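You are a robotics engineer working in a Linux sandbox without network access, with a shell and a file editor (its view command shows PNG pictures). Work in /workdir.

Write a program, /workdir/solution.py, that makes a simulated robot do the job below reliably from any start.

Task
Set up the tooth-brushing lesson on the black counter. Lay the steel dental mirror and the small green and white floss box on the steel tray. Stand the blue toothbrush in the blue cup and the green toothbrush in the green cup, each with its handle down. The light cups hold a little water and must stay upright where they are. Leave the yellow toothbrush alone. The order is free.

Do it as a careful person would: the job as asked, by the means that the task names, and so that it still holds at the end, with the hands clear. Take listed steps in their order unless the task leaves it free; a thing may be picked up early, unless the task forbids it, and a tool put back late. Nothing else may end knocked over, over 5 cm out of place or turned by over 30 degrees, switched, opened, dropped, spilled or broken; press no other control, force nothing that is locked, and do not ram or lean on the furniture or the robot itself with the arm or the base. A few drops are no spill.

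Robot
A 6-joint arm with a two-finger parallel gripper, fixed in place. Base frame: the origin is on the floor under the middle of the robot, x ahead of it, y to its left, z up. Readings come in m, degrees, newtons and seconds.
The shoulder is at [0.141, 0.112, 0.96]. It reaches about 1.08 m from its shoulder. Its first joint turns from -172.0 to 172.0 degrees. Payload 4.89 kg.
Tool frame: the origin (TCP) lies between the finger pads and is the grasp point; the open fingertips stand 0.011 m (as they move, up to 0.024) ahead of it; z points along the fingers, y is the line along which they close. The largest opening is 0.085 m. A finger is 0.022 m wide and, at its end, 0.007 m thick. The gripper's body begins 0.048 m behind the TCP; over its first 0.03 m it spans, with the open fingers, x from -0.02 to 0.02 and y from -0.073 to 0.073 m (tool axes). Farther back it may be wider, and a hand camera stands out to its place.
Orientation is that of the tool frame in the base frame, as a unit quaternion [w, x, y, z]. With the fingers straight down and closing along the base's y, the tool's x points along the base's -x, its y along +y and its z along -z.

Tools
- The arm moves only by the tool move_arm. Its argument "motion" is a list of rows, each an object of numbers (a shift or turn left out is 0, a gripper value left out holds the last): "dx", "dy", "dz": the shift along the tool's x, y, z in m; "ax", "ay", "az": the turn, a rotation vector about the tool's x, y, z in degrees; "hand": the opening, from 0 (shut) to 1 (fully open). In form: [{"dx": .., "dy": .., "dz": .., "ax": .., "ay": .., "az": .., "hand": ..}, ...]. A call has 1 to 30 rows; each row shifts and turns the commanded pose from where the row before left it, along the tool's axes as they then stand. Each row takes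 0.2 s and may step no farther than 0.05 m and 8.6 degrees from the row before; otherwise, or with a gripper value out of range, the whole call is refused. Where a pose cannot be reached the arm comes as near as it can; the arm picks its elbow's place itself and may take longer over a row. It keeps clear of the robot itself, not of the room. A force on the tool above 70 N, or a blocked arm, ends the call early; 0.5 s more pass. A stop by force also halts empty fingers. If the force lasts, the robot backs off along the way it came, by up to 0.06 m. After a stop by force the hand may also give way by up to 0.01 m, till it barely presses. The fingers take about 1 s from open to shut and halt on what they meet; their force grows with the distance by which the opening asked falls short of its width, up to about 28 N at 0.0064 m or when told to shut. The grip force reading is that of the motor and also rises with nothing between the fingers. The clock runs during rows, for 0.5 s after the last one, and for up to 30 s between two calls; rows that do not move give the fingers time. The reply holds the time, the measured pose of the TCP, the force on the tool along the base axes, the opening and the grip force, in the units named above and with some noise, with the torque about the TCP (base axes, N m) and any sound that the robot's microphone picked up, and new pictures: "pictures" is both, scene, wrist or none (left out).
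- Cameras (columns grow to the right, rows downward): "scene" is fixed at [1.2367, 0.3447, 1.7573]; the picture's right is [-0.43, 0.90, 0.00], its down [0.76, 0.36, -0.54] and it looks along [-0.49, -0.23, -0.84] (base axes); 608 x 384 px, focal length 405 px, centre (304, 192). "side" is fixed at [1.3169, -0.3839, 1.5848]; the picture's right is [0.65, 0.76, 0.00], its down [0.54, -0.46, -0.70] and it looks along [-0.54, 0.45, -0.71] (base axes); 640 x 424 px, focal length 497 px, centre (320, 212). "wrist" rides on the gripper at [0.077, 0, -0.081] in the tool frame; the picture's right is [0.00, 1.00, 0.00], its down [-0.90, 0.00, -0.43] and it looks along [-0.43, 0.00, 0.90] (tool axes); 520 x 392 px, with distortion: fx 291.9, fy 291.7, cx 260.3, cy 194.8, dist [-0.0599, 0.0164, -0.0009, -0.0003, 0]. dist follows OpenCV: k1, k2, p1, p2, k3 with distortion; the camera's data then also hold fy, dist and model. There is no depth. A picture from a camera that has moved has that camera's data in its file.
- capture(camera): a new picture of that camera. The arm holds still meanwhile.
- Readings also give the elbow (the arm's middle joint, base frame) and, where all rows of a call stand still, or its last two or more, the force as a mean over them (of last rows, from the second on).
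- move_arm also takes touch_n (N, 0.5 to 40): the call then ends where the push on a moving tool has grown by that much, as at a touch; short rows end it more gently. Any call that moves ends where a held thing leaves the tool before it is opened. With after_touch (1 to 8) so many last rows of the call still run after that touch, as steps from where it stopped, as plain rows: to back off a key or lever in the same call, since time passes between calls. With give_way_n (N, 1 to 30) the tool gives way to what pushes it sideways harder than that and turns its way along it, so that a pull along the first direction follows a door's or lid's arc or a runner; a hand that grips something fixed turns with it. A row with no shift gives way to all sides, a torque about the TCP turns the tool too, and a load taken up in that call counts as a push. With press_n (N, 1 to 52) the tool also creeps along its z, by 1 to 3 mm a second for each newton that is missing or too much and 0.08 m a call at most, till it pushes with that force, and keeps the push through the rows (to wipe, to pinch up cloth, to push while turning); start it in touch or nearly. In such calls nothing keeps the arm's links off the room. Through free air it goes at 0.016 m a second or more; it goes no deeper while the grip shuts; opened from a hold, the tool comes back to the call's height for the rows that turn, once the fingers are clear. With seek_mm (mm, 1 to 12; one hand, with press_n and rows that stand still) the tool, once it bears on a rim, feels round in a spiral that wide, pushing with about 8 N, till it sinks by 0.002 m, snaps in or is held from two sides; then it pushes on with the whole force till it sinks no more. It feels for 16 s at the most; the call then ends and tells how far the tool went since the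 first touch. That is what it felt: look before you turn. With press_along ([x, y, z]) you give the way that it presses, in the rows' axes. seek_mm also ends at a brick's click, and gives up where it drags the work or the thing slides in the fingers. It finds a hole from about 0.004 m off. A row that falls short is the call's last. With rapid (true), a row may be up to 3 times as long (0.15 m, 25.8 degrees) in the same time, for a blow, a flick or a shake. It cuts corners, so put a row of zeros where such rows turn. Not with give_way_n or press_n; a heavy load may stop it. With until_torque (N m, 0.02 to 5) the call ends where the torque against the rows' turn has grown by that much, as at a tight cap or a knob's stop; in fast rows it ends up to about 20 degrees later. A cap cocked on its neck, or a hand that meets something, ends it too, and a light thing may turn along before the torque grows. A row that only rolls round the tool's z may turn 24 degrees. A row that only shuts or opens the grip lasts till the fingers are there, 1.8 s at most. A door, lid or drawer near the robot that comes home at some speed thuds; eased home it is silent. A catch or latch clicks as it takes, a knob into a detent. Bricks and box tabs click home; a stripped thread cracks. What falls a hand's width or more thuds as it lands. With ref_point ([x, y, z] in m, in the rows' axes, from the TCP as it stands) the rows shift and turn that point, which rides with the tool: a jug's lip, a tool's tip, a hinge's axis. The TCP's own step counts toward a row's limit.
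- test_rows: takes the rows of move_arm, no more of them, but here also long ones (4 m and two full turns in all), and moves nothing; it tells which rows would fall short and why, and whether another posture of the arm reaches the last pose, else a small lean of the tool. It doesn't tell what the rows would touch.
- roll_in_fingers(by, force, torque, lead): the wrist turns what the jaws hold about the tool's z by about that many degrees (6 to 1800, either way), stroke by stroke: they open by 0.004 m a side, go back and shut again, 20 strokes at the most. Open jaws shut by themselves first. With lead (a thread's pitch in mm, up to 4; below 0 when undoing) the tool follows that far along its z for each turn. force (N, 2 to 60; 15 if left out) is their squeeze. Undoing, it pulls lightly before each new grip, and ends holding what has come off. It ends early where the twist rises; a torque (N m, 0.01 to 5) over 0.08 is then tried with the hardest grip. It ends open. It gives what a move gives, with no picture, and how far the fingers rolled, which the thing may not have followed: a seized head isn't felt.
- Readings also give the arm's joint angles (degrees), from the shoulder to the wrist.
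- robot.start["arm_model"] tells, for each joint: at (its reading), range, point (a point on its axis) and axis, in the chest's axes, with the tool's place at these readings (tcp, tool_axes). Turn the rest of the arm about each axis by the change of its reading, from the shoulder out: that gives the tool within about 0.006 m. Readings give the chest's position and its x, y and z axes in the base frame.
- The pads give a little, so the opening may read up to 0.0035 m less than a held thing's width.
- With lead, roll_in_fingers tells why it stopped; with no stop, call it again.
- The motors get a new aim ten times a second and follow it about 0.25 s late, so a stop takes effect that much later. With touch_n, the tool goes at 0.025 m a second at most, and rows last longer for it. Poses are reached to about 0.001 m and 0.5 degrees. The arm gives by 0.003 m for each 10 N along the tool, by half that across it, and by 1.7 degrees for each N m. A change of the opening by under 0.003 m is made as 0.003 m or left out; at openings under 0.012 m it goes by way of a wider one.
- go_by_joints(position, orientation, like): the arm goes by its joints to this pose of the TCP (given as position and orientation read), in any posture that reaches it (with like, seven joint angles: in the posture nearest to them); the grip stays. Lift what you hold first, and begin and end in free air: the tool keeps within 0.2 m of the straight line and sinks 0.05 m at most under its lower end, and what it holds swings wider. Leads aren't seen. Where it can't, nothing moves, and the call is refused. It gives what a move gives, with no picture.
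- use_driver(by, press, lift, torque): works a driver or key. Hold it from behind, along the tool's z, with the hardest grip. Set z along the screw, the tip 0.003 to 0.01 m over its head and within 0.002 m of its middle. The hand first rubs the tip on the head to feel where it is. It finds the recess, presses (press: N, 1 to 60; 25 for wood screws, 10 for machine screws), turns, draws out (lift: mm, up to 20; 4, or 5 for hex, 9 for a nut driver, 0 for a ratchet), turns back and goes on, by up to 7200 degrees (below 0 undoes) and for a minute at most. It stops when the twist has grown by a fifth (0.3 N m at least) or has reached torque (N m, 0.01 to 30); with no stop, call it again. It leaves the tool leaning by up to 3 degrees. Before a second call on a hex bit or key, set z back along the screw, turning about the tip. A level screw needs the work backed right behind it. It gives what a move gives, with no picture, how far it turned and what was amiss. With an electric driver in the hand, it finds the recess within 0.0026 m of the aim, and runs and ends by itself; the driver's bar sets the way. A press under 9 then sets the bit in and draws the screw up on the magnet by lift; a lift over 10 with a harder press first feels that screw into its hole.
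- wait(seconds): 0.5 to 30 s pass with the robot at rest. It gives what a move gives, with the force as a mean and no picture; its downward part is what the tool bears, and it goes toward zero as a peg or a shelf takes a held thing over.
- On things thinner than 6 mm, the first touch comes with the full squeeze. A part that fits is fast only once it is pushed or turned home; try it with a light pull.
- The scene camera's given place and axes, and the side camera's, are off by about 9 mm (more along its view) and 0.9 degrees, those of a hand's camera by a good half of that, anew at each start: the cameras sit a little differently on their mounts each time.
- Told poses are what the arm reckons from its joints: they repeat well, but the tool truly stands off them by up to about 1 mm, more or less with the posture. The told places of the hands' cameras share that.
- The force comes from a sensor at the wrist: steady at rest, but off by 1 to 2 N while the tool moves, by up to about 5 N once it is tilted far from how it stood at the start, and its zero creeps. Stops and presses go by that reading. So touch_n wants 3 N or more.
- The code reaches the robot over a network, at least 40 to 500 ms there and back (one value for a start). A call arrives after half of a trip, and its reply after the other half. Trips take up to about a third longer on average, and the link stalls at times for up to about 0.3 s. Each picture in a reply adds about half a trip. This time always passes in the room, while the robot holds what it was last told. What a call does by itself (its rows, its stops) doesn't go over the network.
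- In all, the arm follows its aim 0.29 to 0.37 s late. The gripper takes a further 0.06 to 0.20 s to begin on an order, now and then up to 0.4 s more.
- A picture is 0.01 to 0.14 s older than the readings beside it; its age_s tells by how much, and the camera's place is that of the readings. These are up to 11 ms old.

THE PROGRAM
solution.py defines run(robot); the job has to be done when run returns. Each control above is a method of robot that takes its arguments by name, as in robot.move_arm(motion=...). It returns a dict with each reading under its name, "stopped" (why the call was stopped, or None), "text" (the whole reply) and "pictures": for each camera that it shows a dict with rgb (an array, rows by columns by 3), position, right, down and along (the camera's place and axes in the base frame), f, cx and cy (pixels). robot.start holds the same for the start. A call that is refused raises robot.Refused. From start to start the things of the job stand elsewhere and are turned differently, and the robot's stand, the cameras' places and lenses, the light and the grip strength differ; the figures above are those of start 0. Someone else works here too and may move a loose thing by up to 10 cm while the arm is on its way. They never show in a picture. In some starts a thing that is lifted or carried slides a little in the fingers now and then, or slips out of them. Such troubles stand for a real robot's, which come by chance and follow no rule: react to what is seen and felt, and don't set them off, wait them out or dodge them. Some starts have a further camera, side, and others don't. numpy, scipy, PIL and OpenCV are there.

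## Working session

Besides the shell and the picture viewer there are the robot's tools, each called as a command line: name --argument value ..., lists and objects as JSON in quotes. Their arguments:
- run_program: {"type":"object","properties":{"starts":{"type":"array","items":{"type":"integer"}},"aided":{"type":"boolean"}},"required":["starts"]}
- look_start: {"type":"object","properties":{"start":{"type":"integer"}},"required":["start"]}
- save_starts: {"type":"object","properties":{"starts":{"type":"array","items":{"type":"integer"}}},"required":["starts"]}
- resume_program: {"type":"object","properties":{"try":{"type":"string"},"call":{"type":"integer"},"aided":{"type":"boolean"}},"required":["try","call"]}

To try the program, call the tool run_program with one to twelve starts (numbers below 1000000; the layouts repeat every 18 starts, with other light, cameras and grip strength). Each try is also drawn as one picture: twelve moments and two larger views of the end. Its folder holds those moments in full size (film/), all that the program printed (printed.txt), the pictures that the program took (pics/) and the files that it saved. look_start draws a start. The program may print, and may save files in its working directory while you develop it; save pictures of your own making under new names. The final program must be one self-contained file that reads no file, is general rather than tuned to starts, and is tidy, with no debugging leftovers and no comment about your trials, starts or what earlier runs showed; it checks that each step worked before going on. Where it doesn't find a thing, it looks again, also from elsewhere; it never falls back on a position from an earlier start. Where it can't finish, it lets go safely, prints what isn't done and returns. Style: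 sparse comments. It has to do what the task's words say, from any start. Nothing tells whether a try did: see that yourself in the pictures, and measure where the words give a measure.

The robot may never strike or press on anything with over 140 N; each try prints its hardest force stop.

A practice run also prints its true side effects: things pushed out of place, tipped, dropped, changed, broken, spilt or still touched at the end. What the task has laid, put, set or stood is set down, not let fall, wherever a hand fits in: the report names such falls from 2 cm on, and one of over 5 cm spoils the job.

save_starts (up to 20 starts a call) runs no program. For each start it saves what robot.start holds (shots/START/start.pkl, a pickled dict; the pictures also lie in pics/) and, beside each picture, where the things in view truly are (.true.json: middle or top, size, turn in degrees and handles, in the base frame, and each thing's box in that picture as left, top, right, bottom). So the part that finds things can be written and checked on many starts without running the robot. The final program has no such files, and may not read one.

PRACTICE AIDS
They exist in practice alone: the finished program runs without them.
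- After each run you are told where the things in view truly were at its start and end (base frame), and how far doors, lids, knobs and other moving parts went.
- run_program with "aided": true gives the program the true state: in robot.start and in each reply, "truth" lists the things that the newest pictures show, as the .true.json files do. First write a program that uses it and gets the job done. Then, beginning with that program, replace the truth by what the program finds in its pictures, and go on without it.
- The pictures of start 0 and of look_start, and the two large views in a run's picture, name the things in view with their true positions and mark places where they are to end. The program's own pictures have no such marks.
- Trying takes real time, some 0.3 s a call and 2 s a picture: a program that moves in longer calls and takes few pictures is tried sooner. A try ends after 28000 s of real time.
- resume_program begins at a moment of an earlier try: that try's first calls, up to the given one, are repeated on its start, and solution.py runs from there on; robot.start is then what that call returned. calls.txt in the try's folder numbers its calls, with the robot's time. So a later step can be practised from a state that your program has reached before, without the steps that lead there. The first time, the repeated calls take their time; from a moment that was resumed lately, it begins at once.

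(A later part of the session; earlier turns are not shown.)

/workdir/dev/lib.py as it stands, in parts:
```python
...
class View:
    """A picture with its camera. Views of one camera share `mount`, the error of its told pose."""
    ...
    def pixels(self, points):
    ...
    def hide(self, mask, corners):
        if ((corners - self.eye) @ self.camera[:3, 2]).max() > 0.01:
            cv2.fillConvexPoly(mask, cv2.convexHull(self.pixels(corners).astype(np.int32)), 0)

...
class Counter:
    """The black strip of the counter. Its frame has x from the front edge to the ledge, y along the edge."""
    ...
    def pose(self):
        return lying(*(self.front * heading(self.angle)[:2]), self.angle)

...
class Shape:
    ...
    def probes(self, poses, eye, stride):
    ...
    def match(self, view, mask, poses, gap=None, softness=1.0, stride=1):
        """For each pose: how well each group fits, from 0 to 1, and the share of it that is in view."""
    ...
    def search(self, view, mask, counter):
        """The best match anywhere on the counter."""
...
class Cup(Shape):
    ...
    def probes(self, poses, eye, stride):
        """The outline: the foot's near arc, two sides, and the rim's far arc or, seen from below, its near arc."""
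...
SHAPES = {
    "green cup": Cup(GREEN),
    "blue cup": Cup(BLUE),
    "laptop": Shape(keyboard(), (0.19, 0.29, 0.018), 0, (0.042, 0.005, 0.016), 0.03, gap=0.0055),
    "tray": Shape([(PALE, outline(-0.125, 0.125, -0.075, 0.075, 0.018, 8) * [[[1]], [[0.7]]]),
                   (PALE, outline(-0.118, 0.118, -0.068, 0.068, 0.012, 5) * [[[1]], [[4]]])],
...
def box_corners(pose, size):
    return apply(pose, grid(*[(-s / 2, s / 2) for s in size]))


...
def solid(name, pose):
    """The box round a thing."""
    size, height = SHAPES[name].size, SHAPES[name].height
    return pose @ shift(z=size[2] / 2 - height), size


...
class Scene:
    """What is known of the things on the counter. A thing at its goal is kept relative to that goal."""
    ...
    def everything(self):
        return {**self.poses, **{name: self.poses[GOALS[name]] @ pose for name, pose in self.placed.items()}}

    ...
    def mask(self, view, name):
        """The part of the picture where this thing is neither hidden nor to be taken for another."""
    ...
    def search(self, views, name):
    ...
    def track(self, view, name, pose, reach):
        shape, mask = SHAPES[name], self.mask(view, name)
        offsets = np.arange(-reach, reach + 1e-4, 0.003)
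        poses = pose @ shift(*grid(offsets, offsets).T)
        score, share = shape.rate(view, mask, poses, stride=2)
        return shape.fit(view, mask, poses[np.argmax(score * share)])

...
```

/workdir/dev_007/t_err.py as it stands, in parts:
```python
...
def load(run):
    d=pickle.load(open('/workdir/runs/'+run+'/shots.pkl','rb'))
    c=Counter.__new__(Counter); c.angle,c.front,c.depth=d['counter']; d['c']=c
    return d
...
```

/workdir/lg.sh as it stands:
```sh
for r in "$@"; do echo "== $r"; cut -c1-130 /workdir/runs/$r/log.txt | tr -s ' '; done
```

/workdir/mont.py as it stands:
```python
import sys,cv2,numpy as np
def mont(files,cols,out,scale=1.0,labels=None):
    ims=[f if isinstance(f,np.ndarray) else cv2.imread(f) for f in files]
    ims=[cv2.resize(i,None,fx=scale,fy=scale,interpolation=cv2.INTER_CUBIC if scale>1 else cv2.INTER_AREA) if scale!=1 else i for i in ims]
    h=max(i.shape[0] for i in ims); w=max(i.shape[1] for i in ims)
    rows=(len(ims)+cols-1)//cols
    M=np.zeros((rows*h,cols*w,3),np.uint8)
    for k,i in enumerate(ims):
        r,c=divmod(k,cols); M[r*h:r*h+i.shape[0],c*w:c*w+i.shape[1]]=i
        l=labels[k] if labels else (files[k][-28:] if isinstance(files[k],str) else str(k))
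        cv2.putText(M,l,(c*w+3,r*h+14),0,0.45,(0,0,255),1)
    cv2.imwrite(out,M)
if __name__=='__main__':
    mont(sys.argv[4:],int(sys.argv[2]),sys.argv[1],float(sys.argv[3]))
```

View /workdir/start0/pics/000_scene.png

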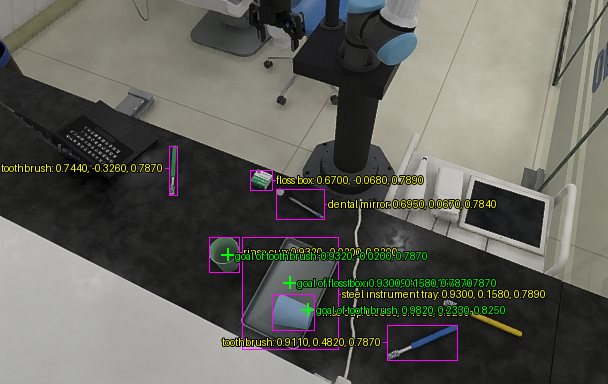

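View /workdir/start0/pics/000_side.png

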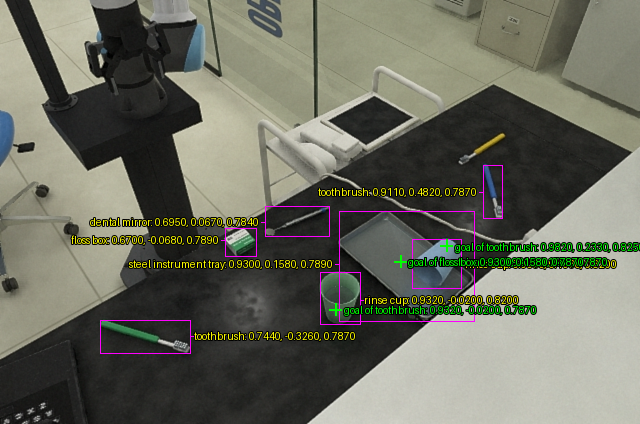

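run_program --starts '[9,10,11,12,13,14,15,16,17,0]' --aided true

```text
start 9: the program ran to its end; ended at 177 s after 102 calls; force stops 0; side effects: none; picture: runs/009_start9/film.png
truly, at the start (base frame, m): dental mirror middle [0.712, 0.195, 0.784], turned -48.0 degrees; steel instrument tray middle [0.93, 0.208, 0.789], turned 0.0 degrees; floss box middle [0.698, 0.013, 0.789], turned 173.0 degrees; toothbrush middle [0.707, 0.393, 0.787], turned -95.0 degrees; rinse cup middle [0.915, 0.41, 0.82], turned -171.0 degrees; toothbrush middle [0.715, -0.171, 0.787], turned -49.0 degrees; rinse cup middle [0.87, -0.21, 0.82], turned -136.0 degrees
truly, at the end (base frame, m): dental mirror middle [0.928, 0.18, 0.788], turned 0.0 degrees; steel instrument tray middle [0.93, 0.208, 0.789], turned 0.0 degrees; floss box middle [0.931, 0.231, 0.793], turned -180.0 degrees; toothbrush middle [0.932, 0.429, 0.866], turned 49.0 degrees; rinse cup middle [0.915, 0.41, 0.82], turned -171.0 degrees; toothbrush middle [0.892, -0.223, 0.866], turned -30.0 degrees; rinse cup middle [0.87, -0.211, 0.82], turned -135.0 degrees; scanner plug middle [1.084, 0.4, 0.847], turned -90.0 degrees; socket switch middle [1.096, 0.36, 0.85], turned to -0.0 degrees (shut 0.0, open 14.0); socket switch middle [1.096, 0.44, 0.85], turned to -0.0 degrees (shut 0.0, open 14.0); toothbrush middle [0.8, 0.643, 0.787], turned -90.0 degrees
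truly, parts that move: socket switch turns from 0 (shut) to 14 (open) degrees: -0 at the start, -0 to -0 on the way, -0 at the end; laptop lid turns from 0 (shut) to 125 (open) degrees: 108.1 at the start, 108.1 to 108.1 on the way, 108.1 at the end; socket switch turns from 0 (shut) to 14 (open) degrees: -0 at the start, -0 to -0 on the way, -0 at the end; socket switch turns from 0 (shut) to 14 (open) degrees: -0 at the start, -0 to -0 on the way, -0 at the end; first upper drawer slides from 0 (shut) to 300 (open) mm: 0 at the start, 0 to 0 on the way, 0 at the end; first medium drawer slides from 0 (shut) to 300 (open) mm: 0 at the start, 0 to 0 on the way, 0 at the end; trolley side cupboard door turns from 0 (shut) to 100 (open) degrees: 0 at the start, 0 to 0 on the way, 0 at the end

start 10: the program ran to its end; ended at 243 s after 157 calls; force stops 0; side effects: none; picture: runs/009_start10/film.png
truly, at the start (base frame, m): dental mirror middle [0.667, 0.04, 0.784], turned 110.0 degrees; steel instrument tray middle [0.864, -0.155, 0.789], turned -155.0 degrees; floss box middle [0.751, 0.035, 0.789], turned -172.0 degrees; toothbrush middle [0.779, 0.21, 0.787], turned -117.0 degrees; rinse cup middle [0.839, 0.059, 0.82], turned 102.0 degrees; toothbrush middle [0.802, -0.402, 0.787], turned 175.0 degrees; rinse cup middle [0.579, -0.237, 0.82], turned 12.0 degrees
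truly, at the end (base frame, m): dental mirror middle [0.85, -0.131, 0.788], turned 25.0 degrees; steel instrument tray middle [0.864, -0.155, 0.789], turned -155.0 degrees; floss box middle [0.873, -0.176, 0.793], turned 115.0 degrees; toothbrush middle [0.861, 0.045, 0.866], turned -30.0 degrees; rinse cup middle [0.839, 0.059, 0.82], turned 102.0 degrees; toothbrush middle [0.802, -0.402, 0.787], turned 175.0 degrees; rinse cup middle [0.579, -0.237, 0.82], turned 12.0 degrees; socket switch middle [0.996, 0.31, 0.85], turned to -0.0 degrees (shut 0.0, open 14.0); scanner plug middle [0.984, 0.35, 0.847], turned -90.0 degrees; toothbrush middle [0.7, 0.35, 0.788], turned -90.0 degrees; socket switch middle [0.996, 0.39, 0.85], turned to -0.0 degrees (shut 0.0, open 14.0)
truly, parts that move: socket switch turns from 0 (shut) to 14 (open) degrees: -0 at the start, -0 to -0 on the way, -0 at the end; socket switch turns from 0 (shut) to 14 (open) degrees: -0 at the start, -0 to -0 on the way, -0 at the end; laptop lid turns from 0 (shut) to 125 (open) degrees: 108.1 at the start, 108.1 to 108.1 on the way, 108.1 at the end; first upper drawer slides from 0 (shut) to 300 (open) mm: 0 at the start, 0 to 0 on the way, 0 at the end; socket switch turns from 0 (shut) to 14 (open) degrees: -0 at the start, -0 to -0 on the way, -0 at the end
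the fingers did not get round the green brush
the fingers did not get round the green brush
the fingers did not get round the green brush
the fingers did not get round the green brush
the fingers did not get round the green brush
Not done: the green brush is not in the green cup.

start 11: the program ran to its end; ended at 207 s after 106 calls; force stops 0; side effects: none; picture: runs/009_start11/film.png
truly, at the start (base frame, m): dental mirror middle [0.648, 0.14, 0.784], turned -169.0 degrees; steel instrument tray middle [0.842, -0.093, 0.789], turned 139.0 degrees; floss box middle [0.636, 0.005, 0.789], turned -50.0 degrees; toothbrush middle [0.852, 0.388, 0.787], turned -132.0 degrees; rinse cup middle [0.96, 0.111, 0.82], turned -36.0 degrees; toothbrush middle [0.766, -0.333, 0.787], turned 134.0 degrees; rinse cup middle [1.01, -0.327, 0.82], turned 79.0 degrees
truly, at the end (base frame, m): dental mirror middle [0.82, -0.11, 0.788], turned 139.0 degrees; steel instrument tray middle [0.842, -0.093, 0.789], turned 138.0 degrees; floss box middle [0.859, -0.073, 0.793], turned 139.0 degrees; toothbrush middle [0.979, 0.094, 0.866], turned -43.0 degrees; rinse cup middle [0.96, 0.111, 0.82], turned -37.0 degrees; toothbrush middle [1.012, -0.352, 0.866], turned -83.0 degrees; rinse cup middle [1.01, -0.327, 0.82], turned 79.0 degrees; socket switch middle [1.046, 0.31, 0.85], turned to -0.0 degrees (shut 0.0, open 14.0); scanner plug middle [1.034, 0.35, 0.847], turned -90.0 degrees; socket switch middle [1.046, 0.39, 0.85], turned to -0.0 degrees (shut 0.0, open 14.0)
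truly, parts that move: socket switch turns from 0 (shut) to 14 (open) degrees: -0 at the start, -0 to -0 on the way, -0 at the end; laptop lid turns from 0 (shut) to 125 (open) degrees: 108.1 at the start, 108.1 to 108.1 on the way, 108.1 at the end; socket switch turns from 0 (shut) to 14 (open) degrees: -0 at the start, -0 to -0 on the way, -0 at the end; socket switch turns from 0 (shut) to 14 (open) degrees: -0 at the start, -0 to -0 on the way, -0 at the end

start 12: the program ran to its end; ended at 227 s after 110 calls; force stops 0; side effects: none; picture: runs/009_start12/film.png
truly, at the start (base frame, m): dental mirror middle [0.683, -0.294, 0.784], turned -12.0 degrees; steel instrument tray middle [0.777, -0.143, 0.789], turned -172.0 degrees; floss box middle [0.62, 0.046, 0.789], turned 171.0 degrees; toothbrush middle [0.841, 0.016, 0.787], turned -175.0 degrees; rinse cup middle [0.815, 0.282, 0.82], turned 86.0 degrees; toothbrush middle [0.908, -0.437, 0.787], turned -167.0 degrees; rinse cup middle [0.924, -0.303, 0.82], turned 121.0 degrees; toothbrush middle [0.759, 0.31, 0.791], turned -84.0 degrees
truly, at the end (base frame, m): dental mirror middle [0.77, -0.116, 0.788], turned 8.0 degrees; steel instrument tray middle [0.777, -0.143, 0.789], turned -172.0 degrees; floss box middle [0.781, -0.169, 0.793], turned 8.0 degrees; toothbrush middle [0.84, 0.284, 0.866], turned 0.0 degrees; rinse cup middle [0.814, 0.282, 0.82], turned 86.0 degrees; toothbrush middle [0.935, -0.327, 0.866], turned -67.0 degrees; rinse cup middle [0.924, -0.304, 0.82], turned 121.0 degrees; toothbrush middle [0.759, 0.31, 0.791], turned -84.0 degrees; scanner plug middle [1.034, 0.3, 0.847], turned -90.0 degrees; socket switch middle [1.046, 0.26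, 0.85], turned to -0.0 degrees (shut 0.0, open 14.0); socket switch middle [1.046, 0.34, 0.85], turned to -0.0 degrees (shut 0.0, open 14.0)
truly, parts that move: socket switch turns from 0 (shut) to 14 (open) degrees: -0 at the start, -0 to -0 on the way, -0 at the end; socket switch turns from 0 (shut) to 14 (open) degrees: -0 at the start, -0 to -0 on the way, -0 at the end; laptop lid turns from 0 (shut) to 125 (open) degrees: 108.1 at the start, 108.1 to 108.1 on the way, 108.1 at the end; socket switch turns from 0 (shut) to 14 (open) degrees: -0 at the start, -0 to -0 on the way, -0 at the end

start 13: the program ran to its end; ended at 177 s after 104 calls; force stops 0; side effects: none; picture: runs/009_start13/film.png
truly, at the start (base frame, m): dental mirror middle [0.655, 0.041, 0.784], turned 97.0 degrees; steel instrument tray middle [0.88, 0.092, 0.789], turned 0.0 degrees; floss box middle [0.865, -0.068, 0.789], turned -172.0 degrees; toothbrush middle [0.852, 0.461, 0.787], turned -54.0 degrees; rinse cup middle [0.682, 0.279, 0.82], turned -134.0 degrees; toothbrush middle [0.802, -0.328, 0.787], turned -85.0 degrees; rinse cup middle [0.675, -0.119, 0.82], turned 111.0 degrees
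truly, at the end (base frame, m): dental mirror middle [0.88, 0.065, 0.788], turned 0.0 degrees; steel instrument tray middle [0.88, 0.092, 0.789], turned 0.0 degrees; floss box middle [0.881, 0.118, 0.793], turned -180.0 degrees; toothbrush middle [0.704, 0.266, 0.866], turned -30.0 degrees; rinse cup middle [0.682, 0.279, 0.82], turned -134.0 degrees; toothbrush middle [0.691, -0.141, 0.866], turned -55.0 degrees; rinse cup middle [0.677, -0.12, 0.82], turned 110.0 degrees; toothbrush middle [0.75, 0.527, 0.787], turned -90.0 degrees
truly, parts that move: socket switch turns from 0 (shut) to 14 (open) degrees: -0 at the start, -0 to -0 on the way, -0 at the end; socket switch turns from 0 (shut) to 14 (open) degrees: -0 at the start, -0 to -0 on the way, -0 at the end; laptop lid turns from 0 (shut) to 125 (open) degrees: 108.1 at the start, 108.1 to 108.1 on the way, 108.1 at the end; socket switch turns from 0 (shut) to 14 (open) degrees: -0 at the start, -0 to -0 on the way, -0 at the end

start 14: the program ran to its end; ended at 202 s after 113 calls; force stops 0; side effects: none; picture: runs/009_start14/film.png
truly, at the start (base frame, m): dental mirror middle [0.573, 0.0, 0.784], turned 133.0 degrees; steel instrument tray middle [0.839, -0.128, 0.789], turned 12.0 degrees; floss box middle [0.608, -0.179, 0.789], turned 81.0 degrees; toothbrush middle [0.854, 0.038, 0.787], turned 7.0 degrees; rinse cup middle [0.799, 0.271, 0.82], turned -119.0 degrees; toothbrush middle [0.677, -0.326, 0.787], turned 135.0 degrees; rinse cup middle [0.9, -0.396, 0.82], turned -120.0 degrees
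truly, at the end (base frame, m): dental mirror middle [0.826, -0.103, 0.788], turned -168.0 degrees; steel instrument tray middle [0.839, -0.128, 0.789], turned 12.0 degrees; floss box middle [0.843, -0.151, 0.793], turned 12.0 degrees; toothbrush middle [0.823, 0.261, 0.866], turned -23.0 degrees; rinse cup middle [0.799, 0.271, 0.82], turned -119.0 degrees; toothbrush middle [0.908, -0.421, 0.866], turned -69.0 degrees; rinse cup middle [0.9, -0.397, 0.82], turned -120.0 degrees; toothbrush middle [0.7, 0.352, 0.788], turned -90.0 degrees; socket switch middle [0.996, 0.31, 0.85], turned to -0.0 degrees (shut 0.0, open 14.0); scanner plug middle [0.984, 0.35, 0.847], turned -90.0 degrees
truly, parts that move: socket switch turns from 0 (shut) to 14 (open) degrees: -0 at the start, -0 to -0 on the way, -0 at the end; socket switch turns from 0 (shut) to 14 (open) degrees: -0 at the start, -0 to -0 on the way, -0 at the end; socket switch turns from 0 (shut) to 14 (open) degrees: -0 at the start, -0 to -0 on the way, -0 at the end; laptop lid turns from 0 (shut) to 125 (open) degrees: 108.1 at the start, 108.1 to 108.1 on the way, 108.1 at the end; first upper drawer slides from 0 (shut) to 300 (open) mm: 0 at the start, 0 to 0 on the way, 0 at the end

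start 15: the program ran to its end; ended at 256 s after 163 calls; force stops 0; side effects: none; picture: runs/009_start15/film.png
truly, at the start (base frame, m): dental mirror middle [0.644, 0.027, 0.784], turned -177.0 degrees; steel instrument tray middle [0.909, -0.115, 0.789], turned 172.0 degrees; floss box middle [0.667, -0.17, 0.789], turned 78.0 degrees; toothbrush middle [0.657, 0.076, 0.787], turned 177.0 degrees; rinse cup middle [0.867, 0.366, 0.82], turned -165.0 degrees; toothbrush middle [0.648, -0.318, 0.787], turned 13.0 degrees; rinse cup middle [0.936, -0.286, 0.82], turned 24.0 degrees
truly, at the end (base frame, m): dental mirror middle [0.899, -0.142, 0.788], turned 172.0 degrees; steel instrument tray middle [0.909, -0.115, 0.789], turned 172.0 degrees; floss box middle [0.911, -0.091, 0.793], turned -8.0 degrees; toothbrush middle [0.679, 0.004, 0.787], turned 173.0 degrees; rinse cup middle [0.867, 0.366, 0.82], turned -165.0 degrees; toothbrush middle [0.95, -0.308, 0.866], turned -61.0 degrees; rinse cup middle [0.936, -0.286, 0.82], turned 24.0 degrees; laptop lid middle [0.803, -0.668, 0.884], turned to 108.1 degrees (shut 0.0, open 125.0)
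truly, parts that move: socket switch turns from 0 (shut) to 14 (open) degrees: -0 at the start, -0 to -0 on the way, -0 at the end; socket switch turns from 0 (shut) to 14 (open) degrees: -0 at the start, -0 to -0 on the way, -0 at the end; laptop lid turns from 0 (shut) to 125 (open) degrees: 108.1 at the start, 108.1 to 108.1 on the way, 108.1 at the end; socket switch turns from 0 (shut) to 14 (open) degrees: -0 at the start, -0 to -0 on the way, -0 at the end; first upper drawer slides from 0 (shut) to 300 (open) mm: 0 at the start, 0 to 0 on the way, 0 at the end
the fingers did not get round the blue brush
the fingers did not get round the blue brush
the fingers did not get round the blue brush
the fingers did not get round the blue brush
the fingers did not get round the blue brush
Not done: the blue brush is not in the blue cup.

start 16: the program ran to its end; ended at 176 s after 100 calls; force stops 0; side effects: none; picture: runs/009_start16/film.png
truly, at the start (base frame, m): dental mirror middle [0.613, 0.112, 0.784], turned -86.0 degrees; steel instrument tray middle [0.869, -0.086, 0.789], turned -125.0 degrees; floss box middle [0.683, 0.008, 0.789], turned 62.0 degrees; toothbrush middle [0.694, 0.181, 0.787], turned 83.0 degrees; rinse cup middle [0.888, 0.152, 0.82], turned 67.0 degrees; toothbrush middle [0.835, -0.318, 0.787], turned 42.0 degrees; rinse cup middle [0.645, -0.158, 0.82], turned 45.0 degrees
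truly, at the end (base frame, m): dental mirror middle [0.844, -0.074, 0.788], turned -124.0 degrees; steel instrument tray middle [0.869, -0.086, 0.789], turned -124.0 degrees; floss box middle [0.891, -0.1, 0.793], turned 55.0 degrees; toothbrush middle [0.905, 0.171, 0.866], turned 49.0 degrees; rinse cup middle [0.888, 0.152, 0.82], turned 67.0 degrees; toothbrush middle [0.659, -0.179, 0.866], turned -55.0 degrees; rinse cup middle [0.645, -0.158, 0.82], turned 45.0 degrees; socket switch middle [0.996, 0.31, 0.85], turned to -0.0 degrees (shut 0.0, open 14.0); scanner plug middle [0.984, 0.35, 0.847], turned -90.0 degrees; socket switch middle [0.996, 0.39, 0.85], turned to -0.0 degrees (shut 0.0, open 14.0); toothbrush middle [0.7, 0.425, 0.787], turned -90.0 degrees
truly, parts that move: socket switch turns from 0 (shut) to 14 (open) degrees: -0 at the start, -0 to -0 on the way, -0 at the end; socket switch turns from 0 (shut) to 14 (open) degrees: -0 at the start, -0 to -0 on the way, -0 at the end; socket switch turns from 0 (shut) to 14 (open) degrees: -0 at the start, -0 to -0 on the way, -0 at the end; laptop lid turns from 0 (shut) to 125 (open) degrees: 108.1 at the start, 108.1 to 108.1 on the way, 108.1 at the end

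start 17: the program ran to its end; ended at 179 s after 100 calls; force stops 0; side effects: none; picture: runs/009_start17/film.png
truly, at the start (base frame, m): dental mirror middle [0.63, -0.152, 0.784], turned 77.0 degrees; steel instrument tray middle [0.916, -0.063, 0.789], turned 94.0 degrees; floss box middle [0.707, -0.141, 0.789], turned 128.0 degrees; toothbrush middle [0.928, 0.193, 0.787], turned 24.0 degrees; rinse cup middle [0.735, 0.046, 0.82], turned -6.0 degrees; toothbrush middle [0.739, -0.378, 0.787], turned 20.0 degrees; rinse cup middle [0.94, -0.402, 0.82], turned 174.0 degrees
truly, at the end (base frame, m): dental mirror middle [0.889, -0.058, 0.788], turned 94.0 degrees; steel instrument tray middle [0.916, -0.063, 0.789], turned 94.0 degrees; floss box middle [0.941, -0.056, 0.793], turned 93.0 degrees; toothbrush middle [0.732, 0.018, 0.866], turned -98.0 degrees; rinse cup middle [0.736, 0.043, 0.82], turned -7.0 degrees; toothbrush middle [0.948, -0.426, 0.866], turned -71.0 degrees; rinse cup middle [0.94, -0.402, 0.82], turned 174.0 degrees; toothbrush middle [0.748, 0.307, 0.788], turned -88.0 degrees; socket switch middle [1.046, 0.31, 0.85], turned to -0.0 degrees (shut 0.0, open 14.0); first upper drawer middle [0.722, -0.128, 0.595], slid to 0.0 (shut 0.0, open 0.3)
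truly, parts that move: socket switch turns from 0 (shut) to 14 (open) degrees: -0 at the start, -0 to -0 on the way, -0 at the end; laptop lid turns from 0 (shut) to 125 (open) degrees: 108.1 at the start, 108.1 to 108.1 on the way, 108.1 at the end; socket switch turns from 0 (shut) to 14 (open) degrees: -0 at the start, -0 to -0 on the way, -0 at the end; socket switch turns from 0 (shut) to 14 (open) degrees: -0 at the start, -0 to -0 on the way, -0 at the end; first upper drawer slides from 0 (shut) to 300 (open) mm: 0 at the start, 0 to 0 on the way, 0 at the end; first medium drawer slides from 0 (shut) to 300 (open) mm: 0 at the start, 0 to 0 on the way, 0 at the end

start 0: the program ran to its end; ended at 556 s after 323 calls; force stops 0; side effects: none; picture: runs/009_start0/film.png
truly, at the start (base frame, m): dental mirror middle [0.695, 0.067, 0.784], turned -100.0 degrees; steel instrument tray middle [0.93, 0.158, 0.789], turned 0.0 degrees; floss box middle [0.67, -0.068, 0.789], turned -92.0 degrees; toothbrush middle [0.911, 0.482, 0.787], turned -43.0 degrees; rinse cup middle [0.988, 0.193, 0.82], turned -175.0 degrees; toothbrush middle [0.744, -0.326, 0.787], turned 32.0 degrees; rinse cup middle [0.932, -0.02, 0.82], turned 37.0 degrees
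truly, at the end (base frame, m): dental mirror middle [0.924, 0.13, 0.788], turned 180.0 degrees; steel instrument tray middle [0.93, 0.158, 0.789], turned 0.0 degrees; floss box middle [0.93, 0.182, 0.793], turned 179.0 degrees; toothbrush middle [0.798, -0.125, 0.787], turned -42.0 degrees; rinse cup middle [1.001, 0.19, 0.82], turned -172.0 degrees; toothbrush middle [0.956, -0.032, 0.866], turned -26.0 degrees; rinse cup middle [0.933, -0.02, 0.82], turned 36.0 degrees
truly, parts that move: socket switch turns from 0 (shut) to 14 (open) degrees: -0 at the start, -0 to -0 on the way, -0 at the end; laptop lid turns from 0 (shut) to 125 (open) degrees: 108.1 at the start, 108.1 to 108.1 on the way, 108.1 at the end; socket switch turns from 0 (shut) to 14 (open) degrees: -0 at the start, -0 to -0 on the way, -0 at the end; socket switch turns from 0 (shut) to 14 (open) degrees: -0 at the start, -0 to -0 on the way, -0 at the end; first upper drawer slides from 0 (shut) to 300 (open) mm: 0 at the start, 0 to 0 on the way, 0 at the end; first medium drawer slides from 0 (shut) to 300 (open) mm: 0 at the start, 0 to 0 on the way, 0 at the end
the green brush slipped out of the fingers
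the green brush slipped out of the fingers
the blue cup is not to be seen
the blue cup is not to be seen
the fingers did not get round the blue brush
the fingers did not get round the blue brush
the fingers did not get round the blue brush
Not done: the blue brush is not in the blue cup.
```

```bash
cd /workdir; sh lg.sh 009_start10 009_start15 009_start0 | grep -v touch | grep -v TROUBLE | cut -c1-110 | head -120; cat dev/hist.py; cat dev/show.py
```

```text
== 009_start10
 26.5 pick mirror H [0. 0.] 0.028 True
 47.3 c25 take:mirror z 0.8053 open 0.0088 38.9 Fz 0.0 
 67.8 p12 verify:mirror True 
 67.8 pick floss box h [-8. -0.] 0.065 True
 69.7 c37 reach_for:floss box z 1.0799 open 0.065 0.0656 0.0 Fz -0.7 
 81.6 c45 take:floss box z 0.8051 open 0.0418 0.0444 8.6 Fz 1.0 
 92.6 c51 let_go z 0.8087 open 0.061 0.0608 0.1 Fz 0.6 
 96.7 p16 verify:floss box True 
 96.7 pick green brush H [-24. 0.] 0.032 True
103.6 p17 stays:green brush NOT THERE {'green brush'}
105.8 pick green brush H [-24. 0.] 0.032 True
108.7 p19 stays:green brush NOT THERE {'green brush'}
110.7 pick green brush H [-24. 0.] 0.032 True
113.7 p21 stays:green brush NOT THERE {'green brush'}
115.7 pick green brush H [-24. 0.] 0.032 True
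118.7 p23 stays:green brush NOT THERE {'green brush'}
120.7 pick green brush H [-24. 0.] 0.032 True
123.7 p25 stays:green brush NOT THERE {'green brush'}
125.7 pick green brush H [-24. 0.] 0.032 True
128.6 p27 stays:green brush NOT THERE {'green brush'}
130.6 pick green brush H [-24. 0.] 0.032 True
133.6 p29 stays:green brush NOT THERE {'green brush'}
135.6 pick green brush H [-24. 0.] 0.032 True
138.6 p31 stays:green brush NOT THERE {'green brush'}
140.6 pick green brush H [-24. 0.] 0.032 True
143.6 p33 stays:green brush NOT THERE {'green brush'}
145.7 pick green brush H [-24. 0.] 0.032 True
148.7 p35 stays:green brush NOT THERE {'green brush'}
150.7 pick green brush H [-24. 0.] 0.032 True
153.7 p37 stays:green brush NOT THERE {'green brush'}
155.7 pick green brush H [-24. 0.] 0.032 True
158.7 p39 stays:green brush NOT THERE {'green brush'}
158.7 pick blue brush H [-16. 0.] 0.032 True
172.1 c109 take:blue brush z 0.8072 open 0.012 38.7 Fz -0.4 
193.3 p45 verify:blue brush True 
193.3 pick green brush H [-24. 0.] 0.032 True
200.4 p46 stays:green brush NOT THERE {'green brush'}
202.4 pick green brush H [-24. 0.] 0.032 True
205.4 p48 stays:green brush NOT THERE {'green brush'}
207.4 pick green brush H [-24. 0.] 0.032 True
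210.3 p50 stays:green brush NOT THERE {'green brush'}
212.5 pick green brush H [-24. 0.] 0.032 True
215.4 p52 stays:green brush NOT THERE {'green brush'}
217.7 pick green brush H [-24. 0.] 0.032 True
220.6 p54 stays:green brush NOT THERE {'green brush'}
222.7 pick green brush H [-24. 0.] 0.032 True
225.5 p56 stays:green brush NOT THERE {'green brush'}
227.6 pick green brush H [-24. 0.] 0.032 True
230.5 p58 stays:green brush NOT THERE {'green brush'}
232.6 pick green brush H [-24. 0.] 0.032 True
235.5 p60 stays:green brush NOT THERE {'green brush'}
238.2 p61 verify:mirror True 
239.8 p62 verify:floss box True 
242.4 p63 verify:blue brush True 
== 009_start15
 24.7 pick mirror h [ 0. -0.] 0.028 True
 44.9 c25 take:mirror z 0.8048 open 0.0091 37.5 Fz 0.7 
 59.6 p11 verify:mirror True 
 59.6 pick floss box h [ 0. -0.] 0.065 True
 61.6 c35 reach_for:floss box z 1.0 open 0.065 0.0654 0.0 Fz 0.0 
 72.1 c43 take:floss box z 0.8044 open 0.0448 0.0475 7.6 Fz 0.4 
 83.5 c49 let_go z 0.8082 open 0.061 0.0612 0.1 Fz 0.6 
 87.5 p15 verify:floss box True 
 87.5 pick green brush H [-16. 0.] 0.032 True
102.0 c61 take:green brush z 0.8063 open 0.0122 37.4 Fz 1.4 
122.9 p21 verify:green brush True 
122.9 pick blue brush h [-8. -0.] 0.032 True
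134.8 p23 stays:blue brush NOT THERE {'blue brush'}
138.8 pick blue brush H [-16. -7.] 0.032 True
145.5 p25 stays:blue brush NOT THERE {'blue brush'}
148.0 pick blue brush H [-16. -7.] 0.032 True
151.3 p27 stays:blue brush NOT THERE {'blue brush'}
153.8 pick blue brush H [-16. -7.] 0.032 True
157.0 p29 stays:blue brush NOT THERE {'blue brush'}
159.5 pick blue brush H [-16. -7.] 0.032 True
162.8 p31 stays:blue brush NOT THERE {'blue brush'}
165.3 pick blue brush H [-16. -7.] 0.032 True
168.6 p33 stays:blue brush NOT THERE {'blue brush'}
171.1 pick blue brush H [-16. -7.] 0.032 True
174.3 p35 stays:blue brush NOT THERE {'blue brush'}
176.8 pick blue brush H [-16. -7.] 0.032 True
180.1 p37 stays:blue brush NOT THERE {'blue brush'}
182.6 pick blue brush H [-16. -7.] 0.032 True
185.8 p39 stays:blue brush NOT THERE {'blue brush'}
188.3 pick blue brush H [-16. -7.] 0.032 True
191.6 p41 stays:blue brush NOT THERE {'blue brush'}
194.1 pick blue brush H [-16. -7.] 0.032 True
197.3 p43 stays:blue brush NOT THERE {'blue brush'}
199.8 pick blue brush H [-16. -7.] 0.032 True
203.1 p45 stays:blue brush NOT THERE {'blue brush'}
205.6 pick blue brush H [-16. -7.] 0.032 True
208.8 p47 stays:blue brush NOT THERE {'blue brush'}
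211.4 pick blue brush H [-16. -7.] 0.032 True
214.6 p49 stays:blue brush NOT THERE {'blue brush'}
217.1 pick blue brush H [-16. -7.] 0.032 True
220.3 p51 stays:blue brush NOT THERE {'blue brush'}
222.8 pick blue brush H [-16. -7.] 0.032 True
226.0 p53 stays:blue brush NOT THERE {'blue brush'}
228.5 pick blue brush H [-16. -7.] 0.032 True
231.8 p55 stays:blue brush NOT THERE {'blue brush'}
234.3 pick blue brush H [-16. -7.] 0.032 True
237.5 p57 stays:blue brush NOT THERE {'blue brush'}
240.0 pick blue brush H [-16. -7.] 0.032 True
243.2 p59 stays:blue brush NOT THERE {'blue brush'}
245.7 pick blue brush H [-16. -7.] 0.032 True
249.1 p61 stays:blue brush NOT THERE {'blue brush'}
252.0 p62 verify:mirror True 
253.6 p63 verify:floss box True 
255.7 p64 verify:green brush True 
== 009_start0
 64.7 pick mirror h [ 0. -0.] 0.028 True
 81.2 c41 take:mirror z 0.8045 open 0.0088 27.9 Fz 0.4 
 97.3 p19 verify:mirror True {'blue cup'}
 97.3 pick floss box H [-0. 0.] 0.065 True
 99.5 c51 reach_for:floss box z 0.9988 open 0.065 0.0655 0.1 Fz 0.0 
111.5 c59 take:floss box z 0.804 open 0.0448 0.0475 8.1 Fz 0.9 
123.2 c65 let_go z 0.8174 open 0.061 0.0612 0.1 Fz 0.2 
127.4 p23 verify:floss box True {'blue cup'}
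127.4 pick green brush H [-16. 0.] 0.032 True
import sys,pickle,numpy as np
sys.path.insert(0,'/workdir/dev')
from lib import *
KIND={'mirror':'dental mirror','floss box':'floss box','tray':'steel instrument tray'}
def kind(n): return KIND.get(n,'toothbrush' if 'brush' in n else 'rinse cup')
d=pickle.load(open('/workdir/runs/'+sys.argv[1]+'/shots.pkl','rb'))
for i in range(int(sys.argv[2]),min(int(sys.argv[3])+1,len(d['shots']))):
    s=d['shots'][i]; print(i,'%.0f'%s['t'],s['tag'][-32:],'tcp',s['tool'][:3,3].round(3))
    if s['load']:
        p=s['tool']@s['load'][1]; print('    load believed',p[:3,3].round(3),'yaw %.0f tilt %.0f'%(yaw_of(p)/DEG,np.arcsin(p[2,0])/DEG))
    for t in s['truth'] or []:
        if any(k in t['name'] for k in sys.argv[4:]):
            c=np.array(t['centre']); b=[(norm(p[:2,3]-c[:2]),n,p) for n,p in s['poses'].items() if kind(n)==t['name']]
            b=min(b,key=lambda x:x[0]) if b else None
            print('      ',t['name'],t['centre'],t['yaw'],t['tilt'],('| %s err %s'%(b[1],((b[2][:2,3]-c[:2])*1000).round())) if b and b[0]<0.12 else '')
import sys,pickle,cv2,numpy as np
sys.path.insert(0,'/workdir')
from mont import mont
cols=int(sys.argv[1]); sc=float(sys.argv[2])
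ims=[];lab=[]
for a in sys.argv[3:]:
    if '_' in a: d=pickle.load(open('/workdir/runs/'+a+'/shots.pkl','rb')); nm=a.split('start')[1]; continue
    idx=range(int(a.split('-')[0]),min(int(a.split('-')[-1])+1,len(d['shots'])))
    for i in idx:
        ims.append(np.ascontiguousarray(np.asarray(d['shots'][i]['pic']['rgb'],np.uint8)[...,::-1])); lab.append('%s:%d %s'%(nm,i,d['shots'][i]['tag'][-20:]))
mont(ims,cols,'/workdir/v/a.png',sc,lab)
```

```bash
cd /workdir && python3 dev/show.py 2 1 009_start10 17 18 009_start15 27 28; sh lg.sh 009_start0 | grep -v touch | cut -c1-110 | tail -n +10 | head -40
```

```text
127.4 pick green brush H [-16. 0.] 0.032 True
143.4 c77 take:green brush z 0.8062 open 0.012 27.9 Fz -0.2 
148.1 c79 face_cup:green cup z 0.9162 open 0.0 22.0 Fz -0.2 row 12: the held thing left the tool 
148.1 TROUBLE /deliver:green brush/stand_in_cup:green brush/face_cup:green cup the green brush slipped out of 
158.5 p28 verify:green brush False {'green brush', 'blue cup'}
161.3 pick green brush H [-16. 0.] 0.032 True
177.2 p31 stays:green brush NOT THERE {'green brush', 'blue cup'}
181.5 pick green brush H [-16. 0.] 0.032 True
193.7 c106 take:green brush z 0.8064 open 0.012 27.5 Fz -0.1 
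195.3 c107 take:green brush z 0.8363 open 0.0 23.1 Fz -0.7 row 5: the held thing left the tool; 
195.3 TROUBLE /deliver:green brush/take:green brush the green brush slipped out of the fingers
206.2 p37 verify:green brush False {'green brush', 'blue cup'}
209.2 pick green brush H [-16. 0.] 0.032 True
224.6 c124 take:green brush z 0.8063 open 0.012 28.1 Fz -0.2 
245.8 p44 verify:green brush True {'blue cup'}
276.8 TROUBLE /deliver:blue brush/locate:blue cup the blue cup is not to be seen
308.0 pick blue brush H [ 8. 14.] 0.032 True
325.4 c177 take:blue brush z 0.8102 open 0.012 27.7 Fz 2.3 
344.7 TROUBLE /deliver:blue brush/stand_in_cup:blue brush/face_cup:blue cup/locate:blue cup the blue cup is no
365.4 pick blue brush H [-16. 0.] 0.032 True
378.9 p71 stays:blue brush NOT THERE {'blue brush'}
383.3 pick blue brush H [-16. 0.] 0.032 True
393.8 p74 stays:blue brush NOT THERE {'blue brush'}
398.1 pick blue brush H [-16. 0.] 0.032 True
408.4 p77 stays:blue brush NOT THERE {'blue brush'}
413.6 pick blue brush H [-16. 0.] 0.032 True
423.8 p80 stays:blue brush NOT THERE {'blue brush'}
426.1 TROUBLE /deliver:blue brush/take:blue brush the fingers did not get round the blue brush
428.1 pick blue brush H [-16. 0.] 0.032 True
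438.3 p83 stays:blue brush NOT THERE {'blue brush'}
442.8 pick blue brush H [-16. 0.] 0.032 True
453.1 p86 stays:blue brush NOT THERE {'blue brush'}
457.4 pick blue brush H [-16. 0.] 0.032 True
467.9 p89 stays:blue brush NOT THERE {'blue brush'}
472.2 pick blue brush H [-16. 0.] 0.032 True
482.5 p92 stays:blue brush NOT THERE {'blue brush'}
484.8 TROUBLE /deliver:blue brush/take:blue brush the fingers did not get round the blue brush
486.8 pick blue brush H [-16. 0.] 0.032 True
497.1 p95 stays:blue brush NOT THERE {'blue brush'}
501.6 pick blue brush H [-16. 0.] 0.032 True
```

View /workdir/v/a.png

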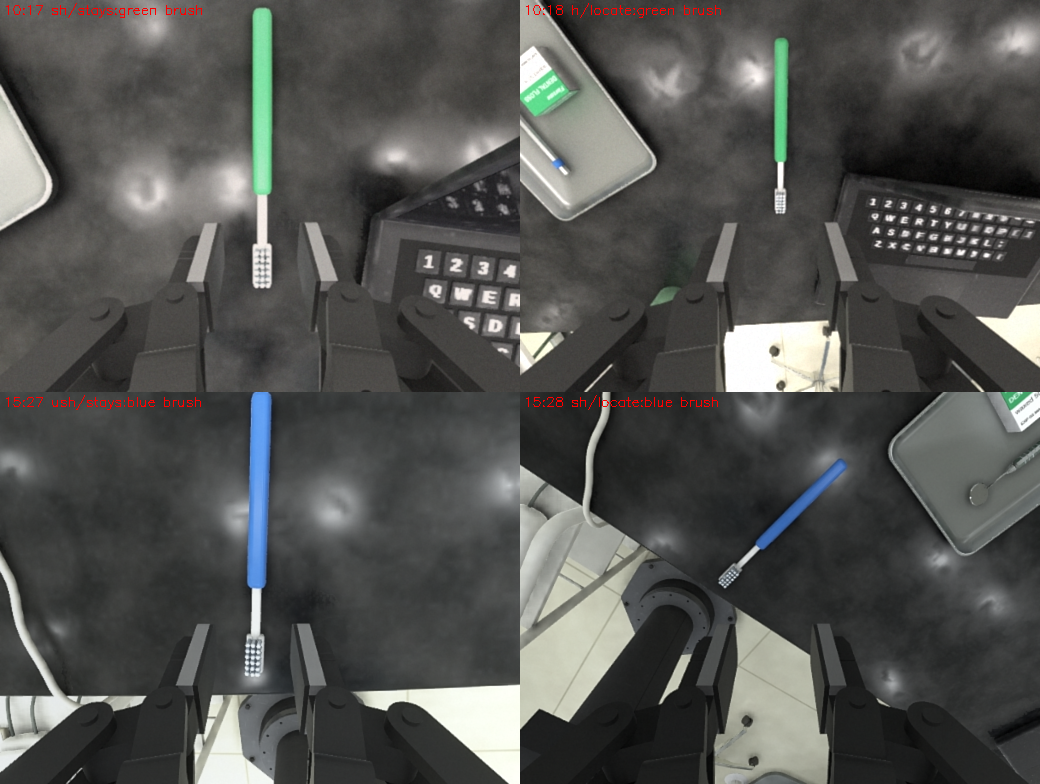

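```bash
cd /workdir/dev && cat t_err.py; cat > t_why.py <<'E'
import sys,pickle,numpy as np
from lib import *
def restore(run,i):
    d=pickle.load(open('/workdir/runs/'+run+'/shots.pkl','rb')); s=d['shots'][i]
    c=Counter.__new__(Counter); c.angle,c.front,c.depth=d['counter']
    sc=Scene(c,s['mount'].copy()); sc.poses=dict(s['poses']); sc.placed=dict(s['placed']); sc.missed=set(s['missed']); sc.cord=d['cord']
    v=View(s['pic'],sc.mount,s['tool'],s['opening'])
    if s['load']: v.hide(v.open, box_corners(*solid(s['load'][0], v.tool @ s['load'][1])))
    return sc,v,s
def draw(sc,v,name,pose,mask=None):
    im=np.ascontiguousarray(np.clip(v.rgb,0,255).astype(np.uint8)[...,::-1])
    m=sc.mask(v,name) if mask is None else mask
    im[m<0.5]=im[m<0.5]*0.6+np.array([60,0,60])
    for f,at,out in SHAPES[name].probes(pose[None],v.eye,1):
        for sg,col in((-1,(0,0,255)),(1,(0,255,255))):
            for p in v.pixels(at[0]+sg*out[0]*SHAPES[name].gap): cv2.circle(im,(int(round(p[0])),int(round(p[1]))),1,col,-1)
    return im
if __name__=='__main__':
    ims=[]
    a=sys.argv[1:]
    for run,i,name in zip(a[::3],a[1::3],a[2::3]):
        sc,v,s=restore(run,int(i))
        last=sc.everything()[name]; m=sc.mask(v,name); sh=SHAPES[name]
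        print(run,i,name,'believed',np.round(sh.match(v,m,last[None]),2).ravel())
        p,score,share=sc.track(v,name,last,0.003)
        print('  tracked',round(score,2),round(share,2),np.round(sh.match(v,m,p[None]),2).ravel(),'moved',(1000*(p-last)[:3,3]).round(1))
        f=sh.search(v,m,sc.counter); print('  search',f and (np.round(f[1:],2),(1000*(f[0]-last)[:3,3]).round(1)))
        ims.append(draw(sc,v,name,p))
    cv2.imwrite('/workdir/v/a.png',np.vstack([np.hstack((ims+[0*ims[0]])[i:i+2]) for i in range(0,len(ims),2)]))
E
python3 t_why.py 009_start10 17 "green brush" 009_start15 27 "blue brush" 009_start15 23 "blue brush" 009_start0 71 "blue brush"
```

```text
import sys,pickle,glob,numpy as np
sys.path.insert(0,'/workdir/dev')
from lib import *
KIND={'mirror':'dental mirror','floss box':'floss box','tray':'steel instrument tray'}
def kind(n): return KIND.get(n,'toothbrush' if 'brush' in n else 'rinse cup')
def load(run):
    d=pickle.load(open('/workdir/runs/'+run+'/shots.pkl','rb'))
    c=Counter.__new__(Counter); c.angle,c.front,c.depth=d['counter']; d['c']=c
    return d
def setup(d,i):
    s=d['shots'][i]; sc=Scene(d['c'],s['mount'].copy()); sc.poses=dict(s['poses']); sc.placed=dict(s['placed'])
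    return s,sc,View(s['pic'],sc.mount,s['tool'],s['opening'])
def true(s,name,near):
    L=[t for t in s['truth'] or [] if t['name']==kind(name)]
    if not L: return None
    t=min(L,key=lambda t:norm(np.array(t['centre'])-near))
    return t if norm(np.array(t['centre'])-near)<0.13 else None
def err(p,t):
    e=(p[:3,3]-t['centre'])@p[:3,:3]
    return '(%3.0f %3.0f %4.1f)'%(e[0]*1e3,e[1]*1e3,((yaw_of(p)/DEG-t['yaw']+180)%360-180))
if __name__=='__main__':
  for run in sorted(glob.glob('/workdir/runs/00[67]_*')):
    run=run.split('/')[-1]; d=load(run); out=[]
    for i,s in enumerate(d['shots']):
        if 'take:mirror' in s['tag'] and len(out)<5:
            s,sc,v=setup(d,i); t=true(s,'mirror',sc.poses['mirror'][:3,3])
            p0=lying(*t['centre'][:2],t['yaw']*DEG,TOP+0.004)
            p,score,share=sc.track(v,'mirror',p0,0.003)
            out.append('%d %s %.2f/%.2f'%(i,err(p,t),score,share))
    print(run,' '.join(out))
009_start10 17 green brush believed [0.5 0.5 0.  0. ]
  tracked 0.5 0.0 [0.5 0.5 0.  0. ] moved [3.2 2.8 0. ]
  search None
009_start15 27 blue brush believed [0.5 0.5 0.  0. ]
  tracked 0.5 0.0 [0.5 0.5 0.  0. ] moved [3.3 2.6 0. ]
  search None
009_start15 23 blue brush believed [0.   0.07 1.   1.  ]
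  tracked 0.1 0.74 [0.   0.36 0.71 0.83] moved [ 8.4 10.3  0. ]
  search (array([0.23, 0.68]), array([-77.8, -27.5,   0. ]))
009_start0 71 blue brush believed [0.5 0.5 0.  0. ]
  tracked 0.5 0.0 [0.5 0.5 0.  0. ] moved [-4.2 -0.2  0. ]
  search None
```

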